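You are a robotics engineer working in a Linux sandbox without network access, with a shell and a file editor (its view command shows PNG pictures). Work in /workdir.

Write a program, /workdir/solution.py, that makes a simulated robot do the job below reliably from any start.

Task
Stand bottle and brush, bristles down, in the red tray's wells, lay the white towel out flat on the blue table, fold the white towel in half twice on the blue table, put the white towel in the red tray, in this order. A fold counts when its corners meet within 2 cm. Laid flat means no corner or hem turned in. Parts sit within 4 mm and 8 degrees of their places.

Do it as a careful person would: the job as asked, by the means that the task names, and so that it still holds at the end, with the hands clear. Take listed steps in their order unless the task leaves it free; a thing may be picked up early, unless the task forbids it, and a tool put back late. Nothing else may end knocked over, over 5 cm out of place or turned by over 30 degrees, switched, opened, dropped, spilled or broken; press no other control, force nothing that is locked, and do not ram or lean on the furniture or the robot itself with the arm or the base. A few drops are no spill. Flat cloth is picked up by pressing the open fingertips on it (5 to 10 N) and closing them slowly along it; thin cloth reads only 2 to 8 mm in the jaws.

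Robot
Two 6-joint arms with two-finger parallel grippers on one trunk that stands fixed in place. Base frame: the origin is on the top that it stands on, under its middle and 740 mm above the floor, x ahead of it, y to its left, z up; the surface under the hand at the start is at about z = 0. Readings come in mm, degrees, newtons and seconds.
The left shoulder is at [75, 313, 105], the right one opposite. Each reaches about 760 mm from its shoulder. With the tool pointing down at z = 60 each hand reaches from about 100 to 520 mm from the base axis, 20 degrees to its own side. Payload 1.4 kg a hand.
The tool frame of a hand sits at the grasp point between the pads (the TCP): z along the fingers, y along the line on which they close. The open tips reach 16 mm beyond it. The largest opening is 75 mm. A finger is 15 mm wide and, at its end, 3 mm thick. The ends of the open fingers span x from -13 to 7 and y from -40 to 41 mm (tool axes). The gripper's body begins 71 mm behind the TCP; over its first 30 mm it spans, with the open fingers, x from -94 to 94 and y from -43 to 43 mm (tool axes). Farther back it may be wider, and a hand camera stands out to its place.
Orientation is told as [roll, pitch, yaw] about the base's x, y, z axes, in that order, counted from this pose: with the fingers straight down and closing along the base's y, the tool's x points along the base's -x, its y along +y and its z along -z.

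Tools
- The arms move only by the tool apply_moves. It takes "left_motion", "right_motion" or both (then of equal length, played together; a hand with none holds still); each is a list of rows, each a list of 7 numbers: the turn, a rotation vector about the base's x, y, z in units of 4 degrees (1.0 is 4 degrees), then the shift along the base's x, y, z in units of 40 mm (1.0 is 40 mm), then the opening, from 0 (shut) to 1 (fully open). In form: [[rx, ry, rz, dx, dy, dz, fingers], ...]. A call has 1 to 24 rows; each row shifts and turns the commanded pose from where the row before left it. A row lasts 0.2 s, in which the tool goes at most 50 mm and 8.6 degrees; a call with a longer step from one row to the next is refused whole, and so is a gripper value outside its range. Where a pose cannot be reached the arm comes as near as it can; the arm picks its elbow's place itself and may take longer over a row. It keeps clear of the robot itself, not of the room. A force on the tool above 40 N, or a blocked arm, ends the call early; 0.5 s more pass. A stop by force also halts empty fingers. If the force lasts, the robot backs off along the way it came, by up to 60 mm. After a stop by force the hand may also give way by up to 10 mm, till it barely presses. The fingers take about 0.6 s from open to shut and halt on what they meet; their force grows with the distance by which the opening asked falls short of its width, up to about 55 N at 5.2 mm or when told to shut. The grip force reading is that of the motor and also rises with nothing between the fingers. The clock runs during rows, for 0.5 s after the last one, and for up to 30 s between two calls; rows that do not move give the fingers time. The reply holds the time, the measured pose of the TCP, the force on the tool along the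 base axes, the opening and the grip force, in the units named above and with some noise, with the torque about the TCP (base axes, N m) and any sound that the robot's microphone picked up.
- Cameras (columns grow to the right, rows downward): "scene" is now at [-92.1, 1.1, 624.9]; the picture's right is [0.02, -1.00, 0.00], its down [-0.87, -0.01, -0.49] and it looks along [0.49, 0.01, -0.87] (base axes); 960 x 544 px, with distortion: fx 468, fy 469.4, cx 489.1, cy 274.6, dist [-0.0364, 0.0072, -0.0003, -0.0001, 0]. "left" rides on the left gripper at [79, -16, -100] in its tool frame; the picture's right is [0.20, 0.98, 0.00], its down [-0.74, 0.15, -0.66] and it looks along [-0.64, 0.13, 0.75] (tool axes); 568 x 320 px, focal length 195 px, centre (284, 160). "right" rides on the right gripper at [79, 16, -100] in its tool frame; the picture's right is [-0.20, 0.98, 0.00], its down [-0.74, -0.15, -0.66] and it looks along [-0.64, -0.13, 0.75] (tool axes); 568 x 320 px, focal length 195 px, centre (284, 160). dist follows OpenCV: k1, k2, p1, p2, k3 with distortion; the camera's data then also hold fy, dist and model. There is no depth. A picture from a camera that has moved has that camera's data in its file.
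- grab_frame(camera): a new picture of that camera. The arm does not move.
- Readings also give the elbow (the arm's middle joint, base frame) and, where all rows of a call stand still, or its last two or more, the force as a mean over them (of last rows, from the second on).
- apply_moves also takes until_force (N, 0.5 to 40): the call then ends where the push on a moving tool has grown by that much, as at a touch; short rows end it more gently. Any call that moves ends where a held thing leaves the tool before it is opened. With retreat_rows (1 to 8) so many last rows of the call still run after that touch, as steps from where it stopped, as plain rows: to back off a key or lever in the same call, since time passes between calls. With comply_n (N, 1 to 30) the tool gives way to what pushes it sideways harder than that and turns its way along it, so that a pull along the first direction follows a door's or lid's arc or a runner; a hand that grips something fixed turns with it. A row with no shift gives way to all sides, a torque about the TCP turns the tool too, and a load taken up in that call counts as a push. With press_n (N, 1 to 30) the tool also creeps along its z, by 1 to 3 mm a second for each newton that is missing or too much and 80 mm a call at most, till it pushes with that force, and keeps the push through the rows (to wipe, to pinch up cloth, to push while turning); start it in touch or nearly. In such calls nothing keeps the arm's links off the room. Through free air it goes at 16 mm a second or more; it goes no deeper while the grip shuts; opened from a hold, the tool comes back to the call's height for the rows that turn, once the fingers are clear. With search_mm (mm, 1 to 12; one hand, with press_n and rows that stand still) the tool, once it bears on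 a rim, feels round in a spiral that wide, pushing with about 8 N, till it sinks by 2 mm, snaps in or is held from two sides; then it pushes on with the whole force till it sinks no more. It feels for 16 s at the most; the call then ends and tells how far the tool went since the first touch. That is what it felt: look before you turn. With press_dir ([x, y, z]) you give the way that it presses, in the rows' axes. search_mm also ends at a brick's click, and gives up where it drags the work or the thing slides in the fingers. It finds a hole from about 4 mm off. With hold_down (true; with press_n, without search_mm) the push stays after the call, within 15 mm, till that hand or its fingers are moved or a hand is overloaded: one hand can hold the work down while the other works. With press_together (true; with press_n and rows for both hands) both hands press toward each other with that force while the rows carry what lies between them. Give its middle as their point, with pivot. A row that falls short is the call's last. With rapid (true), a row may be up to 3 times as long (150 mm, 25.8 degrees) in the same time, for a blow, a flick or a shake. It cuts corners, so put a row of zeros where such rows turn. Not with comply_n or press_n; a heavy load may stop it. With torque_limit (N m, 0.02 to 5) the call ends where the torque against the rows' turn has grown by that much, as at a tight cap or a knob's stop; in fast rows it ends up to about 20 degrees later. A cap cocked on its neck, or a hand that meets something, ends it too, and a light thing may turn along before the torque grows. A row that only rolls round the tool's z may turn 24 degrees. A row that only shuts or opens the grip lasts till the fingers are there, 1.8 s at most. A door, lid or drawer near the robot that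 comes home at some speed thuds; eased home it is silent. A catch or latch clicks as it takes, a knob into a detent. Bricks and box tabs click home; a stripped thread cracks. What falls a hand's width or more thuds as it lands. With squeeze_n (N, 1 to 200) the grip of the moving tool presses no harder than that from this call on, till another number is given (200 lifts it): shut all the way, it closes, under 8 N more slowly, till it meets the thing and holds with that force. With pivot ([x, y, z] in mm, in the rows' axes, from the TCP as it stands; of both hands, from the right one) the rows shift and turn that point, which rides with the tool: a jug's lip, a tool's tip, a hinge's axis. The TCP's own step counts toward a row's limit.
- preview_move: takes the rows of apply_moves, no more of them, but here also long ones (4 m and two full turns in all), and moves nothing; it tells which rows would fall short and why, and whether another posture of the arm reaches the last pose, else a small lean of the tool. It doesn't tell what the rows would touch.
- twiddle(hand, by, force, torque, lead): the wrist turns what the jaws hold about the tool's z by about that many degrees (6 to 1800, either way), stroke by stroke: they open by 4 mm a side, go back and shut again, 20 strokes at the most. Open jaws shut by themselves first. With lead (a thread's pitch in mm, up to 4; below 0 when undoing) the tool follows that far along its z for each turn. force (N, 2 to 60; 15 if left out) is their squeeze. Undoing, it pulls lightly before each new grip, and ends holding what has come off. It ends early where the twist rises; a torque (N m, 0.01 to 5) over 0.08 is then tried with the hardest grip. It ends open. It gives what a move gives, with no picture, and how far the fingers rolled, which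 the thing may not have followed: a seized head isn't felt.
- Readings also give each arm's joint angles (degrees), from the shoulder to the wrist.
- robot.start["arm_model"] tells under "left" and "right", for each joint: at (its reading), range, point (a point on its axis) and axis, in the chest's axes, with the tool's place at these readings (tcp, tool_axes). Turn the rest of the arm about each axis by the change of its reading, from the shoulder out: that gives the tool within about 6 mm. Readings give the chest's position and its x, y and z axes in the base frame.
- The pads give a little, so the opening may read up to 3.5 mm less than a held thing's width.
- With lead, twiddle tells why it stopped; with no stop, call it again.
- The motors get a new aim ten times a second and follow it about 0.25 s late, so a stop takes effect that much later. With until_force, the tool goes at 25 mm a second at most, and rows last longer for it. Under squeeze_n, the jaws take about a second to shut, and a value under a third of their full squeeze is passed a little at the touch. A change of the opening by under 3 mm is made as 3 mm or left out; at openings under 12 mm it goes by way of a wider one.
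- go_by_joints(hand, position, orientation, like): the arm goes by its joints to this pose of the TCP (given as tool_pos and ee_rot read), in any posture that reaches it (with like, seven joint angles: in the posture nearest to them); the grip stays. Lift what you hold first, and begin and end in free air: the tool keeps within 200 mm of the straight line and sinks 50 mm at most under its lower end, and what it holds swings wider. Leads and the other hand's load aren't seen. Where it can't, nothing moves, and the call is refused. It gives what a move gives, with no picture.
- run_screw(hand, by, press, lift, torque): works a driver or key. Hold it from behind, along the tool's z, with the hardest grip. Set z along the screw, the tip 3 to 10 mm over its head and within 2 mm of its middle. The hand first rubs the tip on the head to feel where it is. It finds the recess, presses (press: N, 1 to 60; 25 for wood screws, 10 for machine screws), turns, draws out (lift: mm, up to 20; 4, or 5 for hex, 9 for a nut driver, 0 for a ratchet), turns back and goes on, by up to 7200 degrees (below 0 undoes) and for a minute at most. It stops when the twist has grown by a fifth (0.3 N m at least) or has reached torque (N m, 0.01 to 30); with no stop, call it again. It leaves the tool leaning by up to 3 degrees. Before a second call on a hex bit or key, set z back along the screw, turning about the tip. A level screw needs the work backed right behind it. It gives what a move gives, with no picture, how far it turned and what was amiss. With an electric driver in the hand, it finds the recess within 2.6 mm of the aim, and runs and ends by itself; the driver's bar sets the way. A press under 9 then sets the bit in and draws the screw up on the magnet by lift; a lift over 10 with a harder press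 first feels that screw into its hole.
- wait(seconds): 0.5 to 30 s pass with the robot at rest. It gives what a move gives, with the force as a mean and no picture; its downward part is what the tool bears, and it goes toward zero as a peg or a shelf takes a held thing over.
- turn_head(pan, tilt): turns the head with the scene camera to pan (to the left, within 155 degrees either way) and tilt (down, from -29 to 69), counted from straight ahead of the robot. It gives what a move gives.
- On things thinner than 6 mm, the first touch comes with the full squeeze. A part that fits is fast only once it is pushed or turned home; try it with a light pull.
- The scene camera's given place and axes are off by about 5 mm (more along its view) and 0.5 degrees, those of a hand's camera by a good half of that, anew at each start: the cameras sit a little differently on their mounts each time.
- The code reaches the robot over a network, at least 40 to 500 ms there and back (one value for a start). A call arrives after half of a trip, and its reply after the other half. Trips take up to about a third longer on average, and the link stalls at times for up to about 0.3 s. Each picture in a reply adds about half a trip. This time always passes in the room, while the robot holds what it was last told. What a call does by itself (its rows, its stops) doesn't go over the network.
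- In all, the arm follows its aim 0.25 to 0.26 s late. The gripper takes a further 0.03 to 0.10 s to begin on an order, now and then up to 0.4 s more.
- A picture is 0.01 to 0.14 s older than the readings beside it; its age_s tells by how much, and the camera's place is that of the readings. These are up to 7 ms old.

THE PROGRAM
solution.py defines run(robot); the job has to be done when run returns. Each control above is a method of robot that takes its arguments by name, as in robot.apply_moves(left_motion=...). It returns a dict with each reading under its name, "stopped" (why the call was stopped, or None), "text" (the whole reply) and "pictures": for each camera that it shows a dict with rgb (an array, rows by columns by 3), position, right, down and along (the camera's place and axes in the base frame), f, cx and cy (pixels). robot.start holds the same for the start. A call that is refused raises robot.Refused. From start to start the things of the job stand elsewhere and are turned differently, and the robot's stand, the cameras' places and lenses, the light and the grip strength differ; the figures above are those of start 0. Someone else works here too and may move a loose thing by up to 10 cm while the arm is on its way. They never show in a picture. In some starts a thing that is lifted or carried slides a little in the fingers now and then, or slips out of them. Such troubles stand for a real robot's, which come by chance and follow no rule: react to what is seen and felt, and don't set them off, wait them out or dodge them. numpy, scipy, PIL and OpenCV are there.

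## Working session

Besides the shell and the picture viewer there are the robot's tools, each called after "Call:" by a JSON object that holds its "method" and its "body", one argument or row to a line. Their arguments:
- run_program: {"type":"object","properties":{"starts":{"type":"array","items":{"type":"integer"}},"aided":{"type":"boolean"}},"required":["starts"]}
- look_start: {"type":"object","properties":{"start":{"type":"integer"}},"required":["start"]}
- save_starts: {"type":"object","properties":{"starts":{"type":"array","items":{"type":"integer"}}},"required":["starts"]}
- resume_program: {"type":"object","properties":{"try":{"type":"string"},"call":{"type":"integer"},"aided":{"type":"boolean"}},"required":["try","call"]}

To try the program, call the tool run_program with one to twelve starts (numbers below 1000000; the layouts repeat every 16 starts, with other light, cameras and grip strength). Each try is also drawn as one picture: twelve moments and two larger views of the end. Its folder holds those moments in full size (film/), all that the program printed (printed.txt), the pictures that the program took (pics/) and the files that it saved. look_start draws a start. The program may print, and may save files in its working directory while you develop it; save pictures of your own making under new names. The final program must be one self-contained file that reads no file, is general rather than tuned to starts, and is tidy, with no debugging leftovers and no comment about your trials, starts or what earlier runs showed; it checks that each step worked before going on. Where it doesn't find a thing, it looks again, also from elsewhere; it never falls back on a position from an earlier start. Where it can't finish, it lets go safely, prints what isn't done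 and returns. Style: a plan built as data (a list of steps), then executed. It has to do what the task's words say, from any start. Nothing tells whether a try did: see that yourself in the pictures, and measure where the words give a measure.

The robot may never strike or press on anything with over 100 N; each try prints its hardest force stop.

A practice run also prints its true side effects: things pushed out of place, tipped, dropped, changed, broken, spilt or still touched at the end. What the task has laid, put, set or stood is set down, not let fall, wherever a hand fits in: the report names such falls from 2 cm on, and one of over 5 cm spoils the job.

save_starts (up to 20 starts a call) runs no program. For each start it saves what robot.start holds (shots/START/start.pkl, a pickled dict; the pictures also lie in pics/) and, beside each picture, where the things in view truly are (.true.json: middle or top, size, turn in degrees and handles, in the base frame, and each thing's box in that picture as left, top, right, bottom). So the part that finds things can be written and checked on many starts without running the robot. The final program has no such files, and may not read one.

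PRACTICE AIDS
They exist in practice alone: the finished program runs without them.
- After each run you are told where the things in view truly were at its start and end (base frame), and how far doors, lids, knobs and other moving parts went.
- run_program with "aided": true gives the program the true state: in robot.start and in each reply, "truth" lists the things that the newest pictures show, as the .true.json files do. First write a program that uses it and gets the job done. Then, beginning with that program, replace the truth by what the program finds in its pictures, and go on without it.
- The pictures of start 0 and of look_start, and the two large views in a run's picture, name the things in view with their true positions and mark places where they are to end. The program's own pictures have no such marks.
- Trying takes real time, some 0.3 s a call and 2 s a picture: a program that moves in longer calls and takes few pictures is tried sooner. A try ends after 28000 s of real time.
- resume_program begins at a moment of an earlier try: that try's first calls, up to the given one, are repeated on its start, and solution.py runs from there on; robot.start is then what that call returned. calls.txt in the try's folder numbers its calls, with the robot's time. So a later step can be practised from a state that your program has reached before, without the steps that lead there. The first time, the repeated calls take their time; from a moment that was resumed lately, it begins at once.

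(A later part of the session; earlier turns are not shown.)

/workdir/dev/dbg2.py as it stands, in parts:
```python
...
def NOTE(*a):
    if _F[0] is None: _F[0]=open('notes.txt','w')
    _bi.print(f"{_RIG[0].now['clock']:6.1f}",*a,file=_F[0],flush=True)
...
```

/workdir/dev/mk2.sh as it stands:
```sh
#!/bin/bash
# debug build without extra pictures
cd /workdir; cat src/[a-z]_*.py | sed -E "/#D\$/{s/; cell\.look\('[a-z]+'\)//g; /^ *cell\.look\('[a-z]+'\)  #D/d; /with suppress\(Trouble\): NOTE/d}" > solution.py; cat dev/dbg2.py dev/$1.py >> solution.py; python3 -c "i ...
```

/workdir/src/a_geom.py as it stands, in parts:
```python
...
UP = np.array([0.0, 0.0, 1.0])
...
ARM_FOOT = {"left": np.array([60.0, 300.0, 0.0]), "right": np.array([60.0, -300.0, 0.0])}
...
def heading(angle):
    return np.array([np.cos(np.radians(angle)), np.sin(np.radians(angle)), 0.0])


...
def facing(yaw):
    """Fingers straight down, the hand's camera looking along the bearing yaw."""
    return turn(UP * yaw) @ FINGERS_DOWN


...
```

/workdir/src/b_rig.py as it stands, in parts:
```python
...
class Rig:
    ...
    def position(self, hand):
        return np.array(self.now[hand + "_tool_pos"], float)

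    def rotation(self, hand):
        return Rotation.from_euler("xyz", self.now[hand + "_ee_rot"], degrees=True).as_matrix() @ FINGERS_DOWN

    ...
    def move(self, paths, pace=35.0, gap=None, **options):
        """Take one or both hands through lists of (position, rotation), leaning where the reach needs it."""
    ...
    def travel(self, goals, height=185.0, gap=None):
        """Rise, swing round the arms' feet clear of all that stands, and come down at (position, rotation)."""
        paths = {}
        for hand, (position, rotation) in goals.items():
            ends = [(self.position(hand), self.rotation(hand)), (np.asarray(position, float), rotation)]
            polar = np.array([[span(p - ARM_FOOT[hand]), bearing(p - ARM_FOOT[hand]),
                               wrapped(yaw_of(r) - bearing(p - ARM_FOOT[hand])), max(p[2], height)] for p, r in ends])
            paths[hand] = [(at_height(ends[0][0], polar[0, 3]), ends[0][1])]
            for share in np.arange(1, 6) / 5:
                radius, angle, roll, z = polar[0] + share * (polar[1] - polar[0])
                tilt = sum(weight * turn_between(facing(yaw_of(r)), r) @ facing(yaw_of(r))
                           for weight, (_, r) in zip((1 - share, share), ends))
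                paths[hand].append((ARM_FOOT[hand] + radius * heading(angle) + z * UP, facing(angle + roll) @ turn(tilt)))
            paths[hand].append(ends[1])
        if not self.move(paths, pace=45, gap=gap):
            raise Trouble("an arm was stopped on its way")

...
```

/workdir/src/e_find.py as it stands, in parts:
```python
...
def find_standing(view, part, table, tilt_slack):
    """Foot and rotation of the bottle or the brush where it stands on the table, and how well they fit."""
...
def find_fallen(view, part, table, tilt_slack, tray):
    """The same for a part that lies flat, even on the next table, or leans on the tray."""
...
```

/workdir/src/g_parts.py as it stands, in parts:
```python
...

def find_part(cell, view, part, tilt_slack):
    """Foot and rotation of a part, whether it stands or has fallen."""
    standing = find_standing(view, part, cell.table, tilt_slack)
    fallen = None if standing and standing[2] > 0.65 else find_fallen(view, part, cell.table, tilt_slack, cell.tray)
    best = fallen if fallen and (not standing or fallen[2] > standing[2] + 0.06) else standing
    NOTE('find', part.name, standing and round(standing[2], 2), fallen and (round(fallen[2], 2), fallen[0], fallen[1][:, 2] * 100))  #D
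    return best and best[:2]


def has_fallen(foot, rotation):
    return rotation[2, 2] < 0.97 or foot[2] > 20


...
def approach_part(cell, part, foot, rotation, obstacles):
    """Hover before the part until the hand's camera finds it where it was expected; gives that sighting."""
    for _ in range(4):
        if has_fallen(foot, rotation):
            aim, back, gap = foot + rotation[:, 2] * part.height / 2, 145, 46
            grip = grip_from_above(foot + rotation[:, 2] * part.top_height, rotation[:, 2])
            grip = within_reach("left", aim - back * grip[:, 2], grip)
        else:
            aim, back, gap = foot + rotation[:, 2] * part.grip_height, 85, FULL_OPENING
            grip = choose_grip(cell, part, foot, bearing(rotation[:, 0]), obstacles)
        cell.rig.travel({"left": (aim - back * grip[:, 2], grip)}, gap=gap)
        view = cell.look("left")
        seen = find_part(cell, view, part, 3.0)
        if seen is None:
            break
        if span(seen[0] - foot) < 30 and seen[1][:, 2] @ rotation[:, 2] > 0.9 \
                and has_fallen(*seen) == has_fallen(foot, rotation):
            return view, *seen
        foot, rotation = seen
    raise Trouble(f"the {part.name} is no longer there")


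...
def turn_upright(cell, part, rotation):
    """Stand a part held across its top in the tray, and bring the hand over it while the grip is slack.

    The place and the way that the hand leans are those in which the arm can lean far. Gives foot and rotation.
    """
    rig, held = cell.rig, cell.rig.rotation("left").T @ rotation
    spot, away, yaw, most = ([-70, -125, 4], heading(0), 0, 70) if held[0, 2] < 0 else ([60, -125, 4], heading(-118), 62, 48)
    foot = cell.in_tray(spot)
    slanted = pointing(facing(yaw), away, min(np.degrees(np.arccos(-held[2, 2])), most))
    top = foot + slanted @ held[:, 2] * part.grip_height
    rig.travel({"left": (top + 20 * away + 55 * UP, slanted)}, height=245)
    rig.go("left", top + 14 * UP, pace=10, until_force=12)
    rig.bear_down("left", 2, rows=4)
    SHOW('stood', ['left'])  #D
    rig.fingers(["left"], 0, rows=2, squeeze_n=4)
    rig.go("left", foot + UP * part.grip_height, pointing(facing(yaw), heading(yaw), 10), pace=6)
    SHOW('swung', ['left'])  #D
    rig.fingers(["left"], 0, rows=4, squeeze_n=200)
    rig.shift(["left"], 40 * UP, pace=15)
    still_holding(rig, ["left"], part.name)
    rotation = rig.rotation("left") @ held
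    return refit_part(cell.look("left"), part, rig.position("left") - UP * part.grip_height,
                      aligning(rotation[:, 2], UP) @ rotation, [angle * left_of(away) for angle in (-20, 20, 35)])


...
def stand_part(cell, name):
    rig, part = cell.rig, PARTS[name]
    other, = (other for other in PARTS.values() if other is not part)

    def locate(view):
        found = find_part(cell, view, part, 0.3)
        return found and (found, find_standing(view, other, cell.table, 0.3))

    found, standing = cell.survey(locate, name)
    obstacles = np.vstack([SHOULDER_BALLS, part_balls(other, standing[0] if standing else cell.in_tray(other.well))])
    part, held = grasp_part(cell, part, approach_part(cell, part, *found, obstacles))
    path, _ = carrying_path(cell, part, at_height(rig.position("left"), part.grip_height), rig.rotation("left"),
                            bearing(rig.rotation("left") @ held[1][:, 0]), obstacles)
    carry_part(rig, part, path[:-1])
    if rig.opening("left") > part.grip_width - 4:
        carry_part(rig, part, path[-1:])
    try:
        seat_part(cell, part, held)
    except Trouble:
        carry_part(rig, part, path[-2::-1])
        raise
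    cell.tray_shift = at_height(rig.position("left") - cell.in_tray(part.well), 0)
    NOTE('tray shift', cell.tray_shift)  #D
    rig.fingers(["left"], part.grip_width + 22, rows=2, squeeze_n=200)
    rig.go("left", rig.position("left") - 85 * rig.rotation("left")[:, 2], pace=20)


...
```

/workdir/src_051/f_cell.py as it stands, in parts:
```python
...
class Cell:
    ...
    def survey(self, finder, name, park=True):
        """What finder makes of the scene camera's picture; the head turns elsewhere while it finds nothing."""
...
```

```bash
cd /workdir && for d in 064 065; do echo == $d; grep -v "quarter\|tray fit" runs/${d}_*/notes.txt | cut -c1-170; done
```

```text
== 064
 115.5 STEP <lambda>
 122.0 look 000 scene  [462.0, 105.0, 12.0] yaw 3.0 tilt 92
 122.0 find brush None (0.76, array([411. , 112.9,  15.7]), array([99.9,  5.3, -0. ]))
 130.5 look 001 left  [462.0, 105.0, 12.0] yaw 3.0 tilt 92
 130.5 find brush None (0.69, array([406.7,  87. ,  13.7]), array([99.2, 12.6, -0.7]))
 130.5 straddle [-33.5 -14.4 113.4] 0.09
 138.6 look 002 left  [462.0, 105.0, 12.0] yaw 3.0 tilt 92
 138.6 straddle [-4.9  3.3 -3.7] 0.0
 138.6 straddle [-4.9  3.3 27.3] 0.0
 144.2 look 003 left  [462.0, 105.0, 12.0] yaw 3.0 tilt 92
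 144.2 straddle [-2.   0.8 -0.3] -0.01
 149.4 taken L [499.8, 106.9, 22.1] [-5.1, -10.9, 8.7] F[2.1, -1.3, 1.1] o20.1 g57.3 
 161.1 stood L [255.2, 86.8, 83.7] [-0.3, -70.5, 0.9] F[0.3, 0.7, 2.4] o20.1 g57.8 
 165.8 swung L [199.6, 85.1, 106.5] [-1.6, -11.5, -0.1] F[-2.4, 2.4, 2.4] o21.3 g5.4 
 168.8 look 004 left  [206.0, 99.0, 90.0] yaw 174.0 tilt 10
 168.8 hangs [198.2  99.7  28.7] [ 1.5 -8.5 99.6]
 177.2 look 005 left  [304.0, 351.0, 101.0] yaw -94.0 tilt 7
 177.2 seat brush 0 False 44.2 [ 12.6 -20.1 -16.4] [ 2.3 -6.3  0. ] 4.1
 183.2 look 006 left  [310.0, 328.0, 85.0] yaw -90.0 tilt 2
 183.2 seat brush 0 False 28.9 [ 0.6  1.  -1.1] [ 0.2 -0.4  0. ] -0.2
 194.9 sunk 28.0
 194.9 tray shift [  5.6 -21.8   0. ]
 198.1 CHECK stand the brush in its well
 202.1 look 007 scene  [311.0, 331.0, 57.0] yaw -90.0 tilt 0
 202.1 in well brush [1.3 1.5 0.8] 0.62
 202.1 STEP end
== 065
 206.5 STEP <lambda>
 206.5 look 000 scene  [303.0, 389.0, 42.0] yaw -29.0 tilt 83
 206.5 find brush None (0.72, array([302.8, 447.6,  16.6]), array([ 33.1, -94.4,   0.5]))
 221.8 look 001 left  [303.0, 389.0, 42.0] yaw -29.0 tilt 83
 221.8 find brush 0.7 None
 221.8 trouble L [318.5, 401.8, 170.0] [2.8, -0.4, -70.3] F[-0.4, -0.4, 1.4] o45.6 g0.0 R [28.3, -759.8, 252.8] [0.2, -36.0, -93.9] F[-0.2, -0.5, -0.3] o50.0 g0.0 
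 221.8 CHECK stand the brush in its well
 230.2 look 002 scene  [303.0, 389.0, 42.0] yaw -29.0 tilt 83
 230.2 in well brush [1.6 1.6 1.1] 0.16
 230.2 STEP <lambda>
 230.2 look 003 scene  [303.0, 389.0, 42.0] yaw -29.0 tilt 83
 230.2 find brush None (0.73, array([302.7, 448. ,  16.1]), array([ 33.5, -94.2,   0.4]))
 243.4 look 004 left  [303.0, 389.0, 42.0] yaw -29.0 tilt 83
 243.4 find brush 0.74 None
 243.4 trouble L [315.3, 396.4, 166.5] [2.9, -0.1, -69.1] F[-1.1, 0.7, 1.5] o45.6 g0.2 R [28.0, -759.9, 254.8] [0.2, -36.3, -93.9] F[-0.2, -0.5, -0.5] o50.0 g0.0 
 247.6 CHECK stand the brush in its well
 254.5 look 005 scene  [303.0, 389.0, 42.0] yaw -29.0 tilt 83
 254.5 in well brush [1.8 2.2 1.3] 0.17
 254.5 STEP end
```

```bash
cd /workdir && python3 - <<'P'
s=open('src/g_parts.py').read()
a=s.index('def find_part'); b=s.index('def has_fallen')
s=s[:a]+'''def find_part(cell, view, part, tilt_slack, down=False):
    """Foot and rotation of a part, whether it stands or has fallen; down tells that it was last seen fallen."""
    standing = find_standing(view, part, cell.table, tilt_slack)
    to_beat = standing[2] + (-0.25 if down else 0.06) if standing else 0.0
    fallen = find_fallen(view, part, cell.table, tilt_slack, cell.tray) if to_beat < 0.71 else None
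    best = fallen if fallen and fallen[2] > to_beat else standing
    NOTE('find', part.name, standing and round(standing[2], 2), fallen and (round(fallen[2], 2), fallen[0], fallen[1][:, 2] * 100))  #D
    return best and best[:2]


'''+s[b:]
s=s.replace("seen = find_part(cell, view, part, 3.0)","seen = find_part(cell, view, part, 3.0, has_fallen(foot, rotation))")
s=s.replace('''    found, standing = cell.survey(locate, name)
''','''    try:
        found, standing = cell.survey(locate, name)
    except Trouble:
        rig.travel({"left": (ARM_FOOT["left"] + 380 * heading(-45) + 220 * UP, facing(-45))}, height=220)
        found, standing = cell.survey(locate, name, park=False)
''')
open('src/g_parts.py','w').write(s)
P
bash dev/mk2.sh p13
```

```text
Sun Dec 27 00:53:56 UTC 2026
```

Call:
{"method": "resume_program", "body": {
  "try": "047_start111",
  "call": 148,
  "aided": true
}}

```text
start 111: the program ran to its end; ended at 300 s after 57 calls; force stops 0; side effects: none; picture: runs/066_start111/film.png
truly, at the start (base frame, mm): green spotter bottle middle [537.0, 229.0, 62.0], turned -44.0 degrees; tamping brush middle [499.0, 307.0, 53.0], turned 177.0 degrees; white towel middle [246.0, -147.0, 9.0], its own corners [[295.0, -226.0, 9.0], [380.0, 56.0, 18.0], [83.0, -69.0, 3.0], [165.0, -348.0, 3.0]], 67% lying open; blue table top [265.0, 110.0, 0.0], turned -90.0 degrees; red tray top [265.0, 268.0, 4.0], turned 90.0 degrees; red tray middle [265.0, 300.0, 18.0], turned 90.0 degrees; red carpet disc middle [291.0, -470.0, 24.0], turned 90.0 degrees; disc stand middle [210.0, -470.0, 9.0], turned 90.0 degrees; green carpet disc middle [183.0, -470.0, 24.0], turned 90.0 degrees; collecting vial middle [300.0, -565.0, 28.0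], turned 90.0 degrees; collecting vial middle [248.0, -565.0, 28.0], turned 90.0 degrees; yellow carpet disc middle [129.0, -470.0, 24.0], turned 90.0 degrees; collecting vial middle [196.0, -565.0, 28.0], turned 90.0 degrees; collecting vial middle [144.0, -565.0, 28.0], turned 90.0 degrees
truly, at the end (base frame, mm): green spotter bottle middle [221.0, 432.0, 66.0], turned -52.0 degrees; tamping brush middle [311.0, 432.0, 57.0], turned 90.0 degrees; white towel middle [246.0, -147.0, 9.0], its own corners [[295.0, -226.0, 9.0], [380.0, 56.0, 18.0], [83.0, -69.0, 3.0], [165.0, -348.0, 3.0]], 67% lying open; blue table top [265.0, 110.0, 0.0], turned -90.0 degrees; red tray top [266.0, 268.0, 4.0], turned 90.0 degrees; leaflet middle [-109.0, -770.0, 133.0], turned 90.0 degrees; white extractor lid middle [65.0, -645.0, 21.0], turned 90.0 degrees; residue extractor middle [222.0, -760.0, 46.0], turned 90.0 degrees; collecting vial middle [196.0, -565.0, 28.0], turned 90.0 degrees; clear press plate middle [75.0, 930.0, 20.0], turned 90.0 degrees; collecting vial middle [248.0, -565.0, 28.0], turned 90.0 degrees; plate board middle [165.0, 930.0, 9.0], turned 90.0 degrees; green carpet disc middle [183.0, -470.0, 24.0], turned 90.0 degrees; collecting vial middle [300.0, -565.0, 28.0], turned 90.0 degrees; disc stand middle [210.0, -470.0, 9.0], turned 90.0 degrees; blue carpet disc middle [237.0, -470.0, 24.0], turned 90.0 degrees
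```

Call:
{"method": "resume_program", "body": {
  "try": "048_start121",
  "call": 69,
  "aided": true
}}

```text
start 121: the program ran to its end; ended at 130 s after 13 calls; force stops 0; side effects: none; picture: runs/067_start121/film.png
truly, at the start (base frame, mm): green spotter bottle middle [423.0, 122.0, 62.0], turned -107.0 degrees; tamping brush middle [537.0, 190.0, 53.0], turned 138.0 degrees; white towel middle [300.0, -242.0, 9.0], its own corners [[330.0, -330.0, 9.0], [477.0, -75.0, 18.0], [160.0, -129.0, 3.0], [175.0, -418.0, 3.0]], 66% lying open; blue table top [265.0, 10.0, 0.0], turned -90.0 degrees; red tray top [265.0, 168.0, 4.0], turned 90.0 degrees; red tray middle [265.0, 200.0, 18.0], turned 90.0 degrees; red carpet disc middle [291.0, -570.0, 24.0], turned 90.0 degrees; blue carpet disc middle [237.0, -570.0, 24.0], turned 90.0 degrees; disc stand middle [210.0, -570.0, 9.0], turned 90.0 degrees; green carpet disc middle [183.0, -570.0, 24.0], turned 90.0 degrees; collecting vial middle [300.0, -665.0, 28.0], turned 90.0 degrees; yellow carpet disc middle [129.0, -570.0, 24.0], turned 90.0 degrees; collecting vial middle [248.0, -665.0, 28.0], turned 90.0 degrees; collecting vial middle [196.0, -665.0, 28.0], turned 90.0 degrees
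truly, at the end (base frame, mm): green spotter bottle middle [221.0, 331.0, 66.0], turned -126.0 degrees; tamping brush middle [283.0, 333.0, 53.0], turned 88.0 degrees; white towel middle [300.0, -242.0, 9.0], its own corners [[330.0, -330.0, 9.0], [477.0, -75.0, 18.0], [160.0, -129.0, 3.0], [175.0, -418.0, 3.0]], 66% lying open; blue table top [265.0, 10.0, 0.0], turned -90.0 degrees; red tray top [265.0, 167.0, 4.0], turned 90.0 degrees; white extractor lid middle [65.0, -745.0, 21.0], turned 90.0 degrees; clear press plate middle [75.0, 830.0, 20.0], turned 90.0 degrees; leaflet middle [-109.0, -870.0, 133.0], turned 90.0 degrees; plate board middle [165.0, 830.0, 9.0], turned 90.0 degrees; residue extractor middle [222.0, -860.0, 46.0], turned 90.0 degrees; collecting vial middle [248.0, -665.0, 28.0], turned 90.0 degrees; green carpet disc middle [183.0, -570.0, 24.0], turned 90.0 degrees; clear press plate middle [255.0, 830.0, 20.0], turned 90.0 degrees; disc stand middle [210.0, -570.0, 9.0], turned 90.0 degrees; blue carpet disc middle [237.0, -570.0, 24.0], turned 90.0 degrees; collecting vial middle [300.0, -665.0, 28.0], turned 90.0 degrees
stand the brush in its well: the brush is no longer there
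stand the brush in its well: the brush is no longer there
Not done: stand the brush in its well
```

```bash
cd /workdir && for d in 066 067; do echo == $d; grep -v "quarter\|tray fit" runs/${d}_*/notes.txt | cut -c1-170; done; bash dev/mk2.sh p12
```

```text
== 066
 206.5 STEP <lambda>
 206.5 look 000 scene  [303.0, 389.0, 42.0] yaw -29.0 tilt 83
 206.5 find brush None (0.72, array([303. , 448. ,  16.2]), array([ 33.2, -94.3,   0.5]))
 222.2 look 001 left  [303.0, 389.0, 42.0] yaw -29.0 tilt 83
 222.2 find brush 0.69 (0.67, array([285.2, 441.7,  32.8]), array([ 27.9, -94.7,  15.9]))
 222.2 straddle [-44.8 -28.4  65.7] -0.05
 234.1 look 002 left  [303.0, 389.0, 42.0] yaw -29.0 tilt 83
 234.1 straddle [ 1.7  2.3 -4.3] -0.02
 234.1 straddle [ 1.7  2.3 26.7] -0.02
 236.8 look 003 left  [303.0, 389.0, 42.0] yaw -29.0 tilt 83
 236.8 straddle [ 0.8 -0.2  0.9] -0.0
 241.6 taken L [311.8, 354.8, 59.5] [2.6, -0.3, -74.4] F[-0.5, -0.6, 1.4] o20.2 g51.5 
 253.8 stood L [213.9, 168.6, 103.2] [-1.0, -70.2, 0.6] F[0.8, 0.6, 3.0] o20.2 g51.8 
 258.1 swung L [201.1, 164.5, 107.0] [-1.5, -12.0, 0.5] F[-0.6, 0.3, 5.1] o21.2 g4.8 
 260.9 look 004 left  [191.0, 173.0, 90.0] yaw 10.0 tilt 11
 260.9 hangs [185.9 178.4  36.6] [11.5 -9.5 98.9]
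 269.0 look 005 left  [312.0, 422.0, 103.0] yaw 93.0 tilt 11
 269.0 seat brush 0 False 50.4 [  3.7  19.6 -22.6] [10.6 -5.1  0. ] -2.2
 274.9 look 006 left  [310.0, 430.0, 84.0] yaw 94.0 tilt 1
 274.9 seat brush 0 False 29.7 [ 2.6  2.2 -1.9] [ 1.5 -0.9  0. ] -3.5
 280.6 look 007 left  [313.0, 433.0, 82.0] yaw 90.0 tilt 1
 280.6 seat brush 0 False 26.9 [-0.8 -1.4  0.9] [ 0.8 -0.9  0. ] 0.1
 292.3 sunk 25.0
 292.3 tray shift [-0.6  1.5  0. ]
 296.6 CHECK stand the brush in its well
 299.8 look 008 scene  [311.0, 432.0, 57.0] yaw 90.0 tilt 0
 299.8 in well brush [-0.2 -0.5 -0.6] 0.57
 299.8 STEP end
== 067
  95.1 STEP <lambda>
  95.1 look 000 scene  [283.0, 333.0, 53.0] yaw 88.0 tilt 49
  95.1 find brush None (0.64, array([314.7, 319.2,  32.6]), array([-74.6,  -0.3,  66.6]))
 107.0 look 001 left  [283.0, 333.0, 53.0] yaw 88.0 tilt 49
 107.0 find brush None None
 107.0 trouble L [209.3, 322.9, 198.6] [0.2, -28.9, 1.2] F[0.3, 1.6, 1.7] o46.1 g0.0 R [30.0, -754.9, 258.3] [0.1, -36.9, -93.8] F[-1.0, -2.8, 2.5] o50.0 g0.0 
 107.0 CHECK stand the brush in its well
 113.1 look 002 scene  [283.0, 333.0, 53.0] yaw 88.0 tilt 49
 113.1 in well brush [-1.6 -1.6 -0.9] 0.25
 113.1 STEP <lambda>
 113.1 look 003 scene  [283.0, 333.0, 53.0] yaw 88.0 tilt 49
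 113.1 find brush None (0.62, array([322.4, 324.2,  24.3]), array([-76.6,   0.7,  64.3]))
 123.6 look 004 left  [283.0, 333.0, 53.0] yaw 88.0 tilt 49
 123.6 find brush None None
 123.6 trouble L [217.0, 329.4, 187.6] [0.6, -28.4, 0.2] F[0.5, 1.1, 2.1] o46.1 g0.0 R [29.9, -754.7, 258.4] [0.1, -36.9, -93.8] F[0.3, -2.4, 2.2] o50.0 g0.1 
 123.6 CHECK stand the brush in its well
 129.6 look 005 scene  [283.0, 333.0, 53.0] yaw 88.0 tilt 49
 129.6 in well brush [-1.8 -2.1 -1. ] 0.27
 129.6 STEP end
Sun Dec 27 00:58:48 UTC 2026
```

Call:
{"method": "resume_program", "body": {
  "try": "052_start121",
  "call": 33,
  "aided": true
}}

```text
start 121: the program ran to its end; ended at 170 s after 88 calls; force stops 0; side effects: none; picture: runs/068_start121/film.png
truly, at the start (base frame, mm): green spotter bottle middle [423.0, 122.0, 62.0], turned -107.0 degrees; tamping brush middle [537.0, 190.0, 53.0], turned 138.0 degrees; white towel middle [300.0, -242.0, 9.0], its own corners [[330.0, -330.0, 9.0], [477.0, -75.0, 18.0], [160.0, -129.0, 3.0], [175.0, -418.0, 3.0]], 66% lying open; blue table top [265.0, 10.0, 0.0], turned -90.0 degrees; red tray top [265.0, 168.0, 4.0], turned 90.0 degrees; red tray middle [265.0, 200.0, 18.0], turned 90.0 degrees; red carpet disc middle [291.0, -570.0, 24.0], turned 90.0 degrees; blue carpet disc middle [237.0, -570.0, 24.0], turned 90.0 degrees; disc stand middle [210.0, -570.0, 9.0], turned 90.0 degrees; green carpet disc middle [183.0, -570.0, 24.0], turned 90.0 degrees; collecting vial middle [300.0, -665.0, 28.0], turned 90.0 degrees; yellow carpet disc middle [129.0, -570.0, 24.0], turned 90.0 degrees; collecting vial middle [248.0, -665.0, 28.0], turned 90.0 degrees; collecting vial middle [196.0, -665.0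, 28.0], turned 90.0 degrees
truly, at the end (base frame, mm): green spotter bottle middle [221.0, 331.0, 66.0], turned -86.0 degrees; tamping brush middle [537.0, 190.0, 53.0], turned 138.0 degrees; white towel middle [300.0, -242.0, 9.0], its own corners [[330.0, -330.0, 9.0], [477.0, -75.0, 18.0], [160.0, -129.0, 3.0], [175.0, -418.0, 3.0]], 66% lying open; blue table top [265.0, 10.0, 0.0], turned -90.0 degrees; red tray top [265.0, 167.0, 4.0], turned 90.0 degrees; white extractor lid middle [65.0, -745.0, 21.0], turned 90.0 degrees; leaflet middle [-109.0, -870.0, 133.0], turned 90.0 degrees; collecting vial middle [196.0, -665.0, 28.0], turned 90.0 degrees; clear press plate middle [75.0, 830.0, 20.0], turned 90.0 degrees; residue extractor middle [222.0, -860.0, 46.0], turned 90.0 degrees; clear press plate middle [165.0, 830.0, 20.0], turned 90.0 degrees; collecting vial middle [248.0, -665.0, 28.0], turned 90.0 degrees; green carpet disc middle [183.0, -570.0, 24.0], turned 90.0 degrees; plate board middle [165.0, 830.0, 9.0], turned 90.0 degrees; disc stand middle [210.0, -570.0, 9.0], turned 90.0 degrees; blue carpet disc middle [237.0, -570.0, 24.0], turned 90.0 degrees
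stand the bottle in its well: an arm was stopped on its way
```

Call:
{"method": "resume_program", "body": {
  "try": "051_start205",
  "call": 20,
  "aided": true
}}

```text
start 205: the program ran to its end; ended at 100 s after 60 calls; force stops 0; side effects: kit tray is still touched; picture: runs/069_start205/film.png
truly, at the start (base frame, mm): green spotter bottle middle [494.0, 352.0, 62.0], turned -1.0 degrees; tamping brush middle [427.0, 180.0, 53.0], turned 75.0 degrees; white towel middle [329.0, -194.0, 9.0], its own corners [[340.0, -286.0, 9.0], [536.0, -66.0, 18.0], [214.0, -54.0, 3.0], [171.0, -341.0, 3.0]], 67% lying open; blue table top [265.0, 10.0, 0.0], turned -90.0 degrees; red tray top [265.0, 168.0, 4.0], turned 90.0 degrees; red tray middle [265.0, 200.0, 18.0], turned 90.0 degrees; red carpet disc middle [291.0, -570.0, 24.0], turned 90.0 degrees; blue carpet disc middle [237.0, -570.0, 24.0], turned 90.0 degrees; disc stand middle [210.0, -570.0, 9.0], turned 90.0 degrees; clear press plate middle [255.0, 830.0, 20.0], turned 90.0 degrees; green carpet disc middle [183.0, -570.0, 24.0], turned 90.0 degrees; clear press plate middle [165.0, 830.0, 20.0], turned 90.0 degrees; plate board middle [165.0, 830.0, 9.0], turned 90.0 degrees; collecting vial middle [300.0, -665.0, 28.0], turned 90.0 degrees; yellow carpet disc middle [129.0, -570.0, 24.0], turned 90.0 degrees; clear press plate middle [75.0, 830.0, 20.0], turned 90.0 degrees
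truly, at the end (base frame, mm): green spotter bottle middle [382.0, 361.0, 19.0], turned -78.0 degrees; tamping brush middle [427.0, 180.0, 53.0], turned 75.0 degrees; white towel middle [329.0, -194.0, 9.0], its own corners [[340.0, -286.0, 9.0], [536.0, -66.0, 18.0], [214.0, -54.0, 3.0], [171.0, -341.0, 3.0]], 67% lying open; blue table top [265.0, 10.0, 0.0], turned -90.0 degrees; red tray top [228.0, 159.0, 4.0], turned 100.0 degrees; white extractor lid middle [65.0, -745.0, 21.0], turned 90.0 degrees; leaflet middle [-109.0, -870.0, 133.0], turned 90.0 degrees; clear press plate middle [75.0, 830.0, 20.0], turned 90.0 degrees; collecting vial middle [196.0, -665.0, 28.0], turned 90.0 degrees; residue extractor middle [222.0, -860.0, 46.0], turned 90.0 degrees; plate board middle [165.0, 830.0, 9.0], turned 90.0 degrees; collecting vial middle [248.0, -665.0, 28.0], turned 90.0 degrees; green carpet disc middle [183.0, -570.0, 24.0], turned 90.0 degrees; disc stand middle [210.0, -570.0, 9.0], turned 90.0 degrees; blue carpet disc middle [237.0, -570.0, 24.0], turned 90.0 degrees; collecting vial middle [300.0, -665.0, 28.0], turned 90.0 degrees
stand the bottle in its well: the bottle is not where it should be
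stand the bottle in its well: the bottle is not in the fingers
Not done: stand the bottle in its well
```

Call:
{"method": "resume_program", "body": {
  "try": "048_start126",
  "call": 33,
  "aided": true
}}

```text
start 126: the program ran to its end; ended at 125 s after 32 calls; force stops 0; side effects: none; picture: runs/070_start126/film.png
truly, at the start (base frame, mm): green spotter bottle middle [414.0, 442.0, 62.0], turned -119.0 degrees; tamping brush middle [508.0, 315.0, 53.0], turned 20.0 degrees; white towel middle [238.0, -129.0, 9.0], its own corners [[279.0, -212.0, 9.0], [391.0, 60.0, 18.0], [83.0, -36.0, 3.0], [138.0, -321.0, 3.0]], 67% lying open; blue table top [265.0, 60.0, 0.0], turned -90.0 degrees; red tray top [265.0, 218.0, 4.0], turned 90.0 degrees; red carpet disc middle [291.0, -520.0, 24.0], turned 90.0 degrees; red tray middle [265.0, 250.0, 18.0], turned 90.0 degrees; blue carpet disc middle [237.0, -520.0, 24.0], turned 90.0 degrees; disc stand middle [210.0, -520.0, 9.0], turned 90.0 degrees; green carpet disc middle [183.0, -520.0, 24.0], turned 90.0 degrees; collecting vial middle [300.0, -615.0, 28.0], turned 90.0 degrees; yellow carpet disc middle [129.0, -520.0, 24.0], turned 90.0 degrees; collecting vial middle [248.0, -615.0, 28.0], turned 90.0 degrees; clear press plate middle [165.0, 880.0, 20.0], turned 90.0 degrees; clear press plate middle [255.0, 880.0, 20.0], turned 90.0 degrees; plate board middle [165.0, 880.0, 9.0], turned 90.0 degrees
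truly, at the end (base frame, mm): green spotter bottle middle [86.0, 439.0, 19.0], turned 35.0 degrees; tamping brush middle [508.0, 315.0, 53.0], turned 20.0 degrees; white towel middle [238.0, -129.0, 9.0], its own corners [[279.0, -212.0, 9.0], [391.0, 60.0, 18.0], [83.0, -36.0, 3.0], [138.0, -321.0, 3.0]], 67% lying open; blue table top [265.0, 60.0, 0.0], turned -90.0 degrees; red tray top [262.0, 257.0, 4.0], turned 90.0 degrees; leaflet middle [-109.0, -820.0, 133.0], turned 90.0 degrees; white extractor lid middle [65.0, -695.0, 21.0], turned 90.0 degrees; clear press plate middle [75.0, 880.0, 20.0], turned 90.0 degrees; residue extractor middle [222.0, -810.0, 46.0], turned 90.0 degrees; plate board middle [165.0, 880.0, 9.0], turned 90.0 degrees; collecting vial middle [196.0, -615.0, 28.0], turned 90.0 degrees; collecting vial middle [248.0, -615.0, 28.0], turned 90.0 degrees; green carpet disc middle [183.0, -520.0, 24.0], turned 90.0 degrees; collecting vial middle [300.0, -615.0, 28.0], turned 90.0 degrees; disc stand middle [210.0, -520.0, 9.0], turned 90.0 degrees; blue carpet disc middle [237.0, -520.0, 24.0], turned 90.0 degrees
stand the bottle in its well: an arm was stopped on its way
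stand the bottle in its well: an arm was stopped on its way
Not done: stand the bottle in its well
```

```bash
cd /workdir && for d in 068 069 070; do echo == $d; grep -v "quarter\|tray fit\|in well\|STEP\|CHECK" runs/${d}_*/notes.txt | cut -c1-130; done
```

```text
== 068
  49.0 look 000 scene  [235.0, 315.0, 78.0] yaw -123.0 tilt 24
  49.0 find bottle None (0.72, array([219.7, 331.6,  20.4]), array([ 26.6, -32.1,  90.9]))
  60.7 look 001 left  [235.0, 315.0, 78.0] yaw -123.0 tilt 24
  60.7 find bottle 0.48 (0.74, array([207.7, 350.7,  17.8]), array([ 30.2, -34. ,  89.1]))
  60.7 straddle [ 9.1 -4.3 61.9] 0.16
  68.6 look 002 left  [235.0, 315.0, 78.0] yaw -123.0 tilt 24
  68.6 straddle [-3.2 -2.7  0.2] 0.03
  68.6 straddle [-3.2 -2.7 31.2] 0.03
  73.6 look 003 left  [235.0, 315.0, 78.0] yaw -123.0 tilt 24
  73.6 straddle [-3.7 -0.3  1.7] -0.0
  76.6 look 004 left  [235.0, 315.0, 78.0] yaw -123.0 tilt 24
  76.6 straddle [-1.1  0.3  1.7] -0.01
  80.8 taken L [241.6, 307.4, 118.1] [11.9, -31.3, -29.3] F[-0.5, -0.1, 1.3] o20.7 g54.8 
  82.8 CUT L [262.0, 227.3, 242.9] [8.1, -40.2, -19.3] F[0.0, 2.1, 0.4] o0.0 g41.0 stopped in row 6 (left hand): the held thing le
  82.8 trouble L [262.0, 227.3, 242.9] [8.1, -40.2, -19.3] F[0.0, 2.1, 0.4] o0.0 g41.0 R [30.3, -755.6, 193.2] [0.0, -25.1, -93.8]
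  91.9 look 005 scene  [319.0, 188.0, 23.0] yaw -159.0 tilt 90
  91.9 look 006 scene  [319.0, 188.0, 23.0] yaw -159.0 tilt 90
  91.9 find bottle None (0.88, array([301.5, 244.8,  16.6]), array([ 35.6, -93.4,   0. ]))
 102.4 look 007 left  [319.0, 188.0, 23.0] yaw -159.0 tilt 90
 102.4 find bottle 0.47 (0.84, array([297.9, 262.2,  20.5]), array([ 32. , -94.7,   2.1]))
 102.4 straddle [-24.3   0.2  88.7] -0.05
 110.9 look 008 left  [319.0, 188.0, 23.0] yaw -159.0 tilt 90
 110.9 straddle [-4.8  4.4 -5.2] 0.01
 110.9 straddle [-4.8  4.4 25.8] 0.01
 115.8 look 009 left  [319.0, 188.0, 23.0] yaw -159.0 tilt 90
 115.8 straddle [-3.3  2.3 -0.5] 0.01
 118.8 look 010 left  [319.0, 188.0, 23.0] yaw -159.0 tilt 90
 118.8 straddle [-0.5  0.3  0.4] 0.01
 123.1 taken L [339.5, 159.6, 35.6] [2.2, -2.4, -70.9] F[1.3, -1.4, 2.9] o20.9 g55.5 
 133.7 stood L [246.9, 74.5, 105.9] [3.6, -69.2, -3.5] F[-0.7, -0.1, 2.1] o20.9 g55.3 
 137.7 swung L [198.6, 73.3, 115.0] [0.1, -11.7, 0.7] F[-1.5, 2.3, 0.9] o22.0 g6.1 
 140.5 look 011 left  [186.0, 56.0, 97.0] yaw -96.0 tilt 2
 140.5 hangs [194.7  77.1  37. ] [ 1.5 -3.9 99.9]
 147.5 look 012 left  [228.0, 331.0, 108.0] yaw -87.0 tilt 4
 147.5 seat bottle 0 False 48.7 [-10.3  -1.5 -15.1] [-1.5  5.2  0. ] 0.0
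 151.8 look 013 left  [216.0, 329.0, 91.0] yaw -87.0 tilt 2
 151.8 seat bottle 0 False 31.4 [1.8 1.5 2.2] [-1.1  4.4  0. ] 0.0
 162.9 sunk 27.500000000000014
 162.9 tray shift [-7.4  0.1  0. ]
 169.9 look 014 scene  [221.0, 331.0, 66.0] yaw -86.0 tilt 0
== 069
  35.1 look 000 scene  [335.0, 343.0, 35.0] yaw -108.0 tilt 73
  35.1 find bottle None (0.66, array([375.5, 353.7,  19.4]), array([-92.2, -22.8,  31.4]))
  43.4 look 001 left  [335.0, 343.0, 35.0] yaw -108.0 tilt 74
  43.4 find bottle None (0.52, array([425.6, 363.4,  11.8]), array([-99.6,  -5.5,   7.1]))
  46.1 look 002 left  [335.0, 343.0, 35.0] yaw -108.0 tilt 74
  46.1 find bottle None (0.48, array([413.4, 363.7,  14.5]), array([-98.9, -11.6,   9.6]))
  46.1 straddle [42.6 -1.8 59.5] -0.06
  49.8 look 003 left  [335.0, 343.0, 35.0] yaw -108.0 tilt 74
  49.8 straddle [-11.   -3.1   0.6] 0.07
  51.6 look 004 left  [335.0, 343.0, 35.0] yaw -108.0 tilt 74
  51.6 straddle [ 1.7  0.8 -0.2] 0.01
  51.6 straddle [ 1.7  0.8 30.8] 0.01
  53.6 look 005 left  [341.0, 347.0, 34.0] yaw -142.0 tilt 75
  53.6 straddle [-4.9  2.4  0.4] -0.07
  55.5 look 006 left  [342.0, 348.0, 34.0] yaw -142.0 tilt 75
  55.5 straddle [ 0.2  0.8 -1. ] -0.16
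  57.5 look 007 left  [346.0, 354.0, 29.0] yaw -136.0 tilt 80
  57.5 trouble L [315.6, 352.9, 51.6] [4.5, -28.6, 12.0] F[-0.9, 1.5, -1.1] o45.6 g0.0 R [28.0, -756.0, 190.5] [-0.2, -25.1, -93.8
  64.3 look 008 scene  [346.0, 354.0, 29.0] yaw -136.0 tilt 80
  64.3 look 009 scene  [346.0, 354.0, 29.0] yaw -136.0 tilt 80
  64.3 find bottle None (0.71, array([384.9, 353.3,  24.8]), array([-96.7, -10.2,  23.3]))
  72.0 look 010 left  [346.0, 354.0, 29.0] yaw -136.0 tilt 80
  72.0 find bottle None (0.62, array([435.4, 363.5,  13.4]), array([-99.6,   4. ,   7.7]))
  74.8 look 011 left  [346.0, 354.0, 29.0] yaw -136.0 tilt 80
  74.8 find bottle None (0.59, array([418.6, 366.1,  17.3]), array([-99.5,   5.9,   8.2]))
  74.8 straddle [50.7  3.2 59. ] 0.01
  79.5 look 012 left  [346.0, 354.0, 29.0] yaw -136.0 tilt 80
  79.5 straddle [-8.4 -7.5  5.1] 0.02
  79.5 straddle [-8.4 -7.5 36.1] 0.02
  83.8 look 013 left  [346.0, 355.0, 29.0] yaw -130.0 tilt 80
  83.8 straddle [ 1.8 -1.4 -3.6] -0.02
  85.7 look 014 left  [347.0, 354.0, 29.0] yaw -136.0 tilt 80
  85.7 straddle [ 0.1 -1.5 -3.2] -0.01
  88.2 look 015 left  [347.0, 354.0, 29.0] yaw -136.0 tilt 80
  88.2 straddle [ 2.5 -0.4 -2.2] 0.01
  92.4 taken L [318.9, 361.8, 41.1] [0.2, -29.1, -3.4] F[-0.2, 0.9, 0.7] o0.0 g40.4 
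  92.4 trouble L [318.9, 361.8, 41.1] [0.2, -29.1, -3.4] F[-0.2, 0.9, 0.7] o0.0 g40.4 R [28.1, -756.5, 190.4] [-0.2, -25.2, -93.8]
 100.3 look 016 scene  [382.0, 361.0, 19.0] yaw -78.0 tilt 90
== 070
  58.7 look 000 scene  [86.0, 439.0, 19.0] yaw 35.0 tilt 90
  58.7 find bottle None None
  58.7 look 001 scene  [86.0, 439.0, 19.0] yaw 35.0 tilt 90
  58.7 find bottle None None
  58.7 look 002 scene  [86.0, 439.0, 19.0] yaw 35.0 tilt 90
  58.7 find bottle None None
  58.7 look 003 scene  [86.0, 439.0, 19.0] yaw 35.0 tilt 90
  58.7 find bottle None None
  76.7 look 004 scene  [86.0, 439.0, 19.0] yaw 35.0 tilt 90
  76.7 find bottle None (0.81, array([ 45.4, 498.4,  16.6]), array([ 57.5, -81.8,  -0. ]))
  88.8 CUT L [82.5, 401.6, 187.1] [19.1, -33.7, 55.4] F[-0.2, 2.1, 0.1] o46.4 g0.3  row 10 (row 10: joint 4 at its end (1 is at th
  88.8 trouble L [82.5, 401.6, 187.1] [19.1, -33.7, 55.4] F[-0.2, 2.1, 0.1] o46.4 g0.3 R [26.8, -758.4, 256.7] [-0.9, -37.0, -93.4
  92.1 look 005 scene  [86.0, 439.0, 19.0] yaw 35.0 tilt 90
  92.1 look 006 scene  [86.0, 439.0, 19.0] yaw 35.0 tilt 90
  92.1 find bottle None None
  92.1 look 007 scene  [86.0, 439.0, 19.0] yaw 35.0 tilt 90
  92.1 find bottle None None
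  92.1 look 008 scene  [86.0, 439.0, 19.0] yaw 35.0 tilt 90
  92.1 find bottle None None
  92.1 look 009 scene  [86.0, 439.0, 19.0] yaw 35.0 tilt 90
  92.1 find bottle None None
 108.8 look 010 scene  [86.0, 439.0, 19.0] yaw 35.0 tilt 90
 108.8 find bottle None (0.81, array([ 45.3, 498.5,  16.5]), array([ 57.7, -81.7,  -0.1]))
 120.8 CUT L [82.0, 401.9, 186.5] [19.5, -34.1, 55.1] F[-0.9, 0.3, 0.9] o46.4 g0.1  row 10 (row 10: joint 4 at its end (1 is at th
 120.8 trouble L [82.0, 401.9, 186.5] [19.5, -34.1, 55.1] F[-0.9, 0.3, 0.9] o46.4 g0.1 R [26.4, -758.4, 257.8] [-0.8, -37.2, -93.5
 124.1 look 011 scene  [86.0, 439.0, 19.0] yaw 35.0 tilt 90
```

```bash
cd /workdir && python3 - <<'P'
s=open('src/g_parts.py').read()
s=s.replace("slanted)}, height=245)","slanted)}, height=175 + 75 * rotation[2, 2])")
open('src/g_parts.py','w').write(s)
s=open('src/b_rig.py').read()
s=s.replace('''        if not self.move(paths, pace=45, gap=gap):
            raise''','''        arrived = self.move(paths, pace=45, gap=gap)
        short = max(np.linalg.norm(goal[0] - self.position(hand)) for hand, goal in goals.items())
        if not arrived and (self.now["stopped"] or short > 25):
            raise''')
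open('src/b_rig.py','w').write(s)
P
rm -rf src_070; cp -r src src_070; bash dev/mk2.sh p4; cat dev/sum.py | head -40
```

```text
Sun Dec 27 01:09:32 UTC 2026
import sys,re,glob,ast,numpy as np
np.set_printoptions(suppress=True,precision=0,linewidth=200)
def I(v): return ','.join(str(int(round(x))) for x in np.ravel(v))
def load(d):
    steps=[]; 
    for l in open(d+'/notes.txt'):
        if 'STEP' in l: steps.append([l.split('STEP')[1].strip(),[]])
        elif steps: steps[-1][1].append(l)
    return steps
def cs(l):
    m=re.search(r'(\[\[.*\]\]) top (\S+) open (\S+)',l)
    return (np.array(ast.literal_eval(m.group(1)),float),float(m.group(2)),float(m.group(3))) if m else None
def looks(ls): return [cs(l) for l in ls if ' scene' in l and cs(l)]
def spread(c): return max(np.hypot(*(a-b)[:2]) for a in c for b in c)
def opens(ls,tag): return [x for l in ls if tag in l for x in re.findall(r' o(\d\S*)',l)]
run=sys.argv[1]; want=sys.argv[2] if len(sys.argv)>2 else 'flat,f1,f2'
for d in sorted(glob.glob(f'/workdir/runs/{run}_start*'),key=lambda d:int(d.split('start')[1])):
    st=load(d); o=[d.split('start')[1].rjust(3)]
    for k,(n,ls) in enumerate(st):
        if n in('<lambda>','end') or not looks(ls): continue
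        c,top,op=looks(ls)[-1]
        if 'flat' in want and n=='flatten_towel':
            ar=[l.split()[-2:] for l in ls if ' flat ' in l]
            o.append(f"{'lay' if any('laid' in l for l in ls) else 'smo' if any('slid' in l for l in ls) else '???'} {'/'.join(opens(ls,'laid'))} open{op} {ar[0][0][0] if ar else ''} top{top:.0f} nr{I(c[0,:2])} nl{I(c[3,:2])}|")
        if 'f1' in want and n=='fold_away' and any(' over ' in l for l in ls):
            L=looks(ls); ov=L[-2][0]; lean=re.findall(r'\[[^]]*\]',[l for l in ls if ' over' in l][0])[1]
            o.append(f"F1 o{'/'.join(opens(ls,'over'))} over L{I(ov[3]-ov[2])} R{I(ov[0]-ov[1])} => L({I(c[3]-c[2])}) R({I(c[0]-c[1])}) bot L{I((c-ov)[2,:2])} R{I((c-ov)[1,:2])} lean {I(ast.literal_eval(lean)[:2])}|")
        if 'f2' in want and n=='draw_strip': o.append(f"D L({I((c[3]-c[2])[:2])}) R({I((c[0]-c[1])[:2])}) c2 {I(c[2,:2])} c1 {I(c[1,:2])}|")
        if 'f2' in want and n in('fold_across','stow_towel'):
            o.append(''.join(l.split()[1][0]+l.split()[2]+' ' for l in ls if l.split()[1] in('grip','top','beyond'))+f"{'F2' if 'fold' in n else 'ST'} o{'/'.join(opens(ls,'pinched')+opens(ls,'crease'))} c0({I((c[0]-c[1])[:2])}) c2({I((c[2]-c[1])[:2])}) c3({I((c[3]-c[1])[:2])}) S{spread(c):.0f}"+(f" c1 {I(c[1])}" if 'stow' in n else '')+'|')
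    pr=open(d+'/printed.txt').read().strip().replace('\n','; ')
    print(' '.join(o),pr[:300] if 'f2' in want else '')
```

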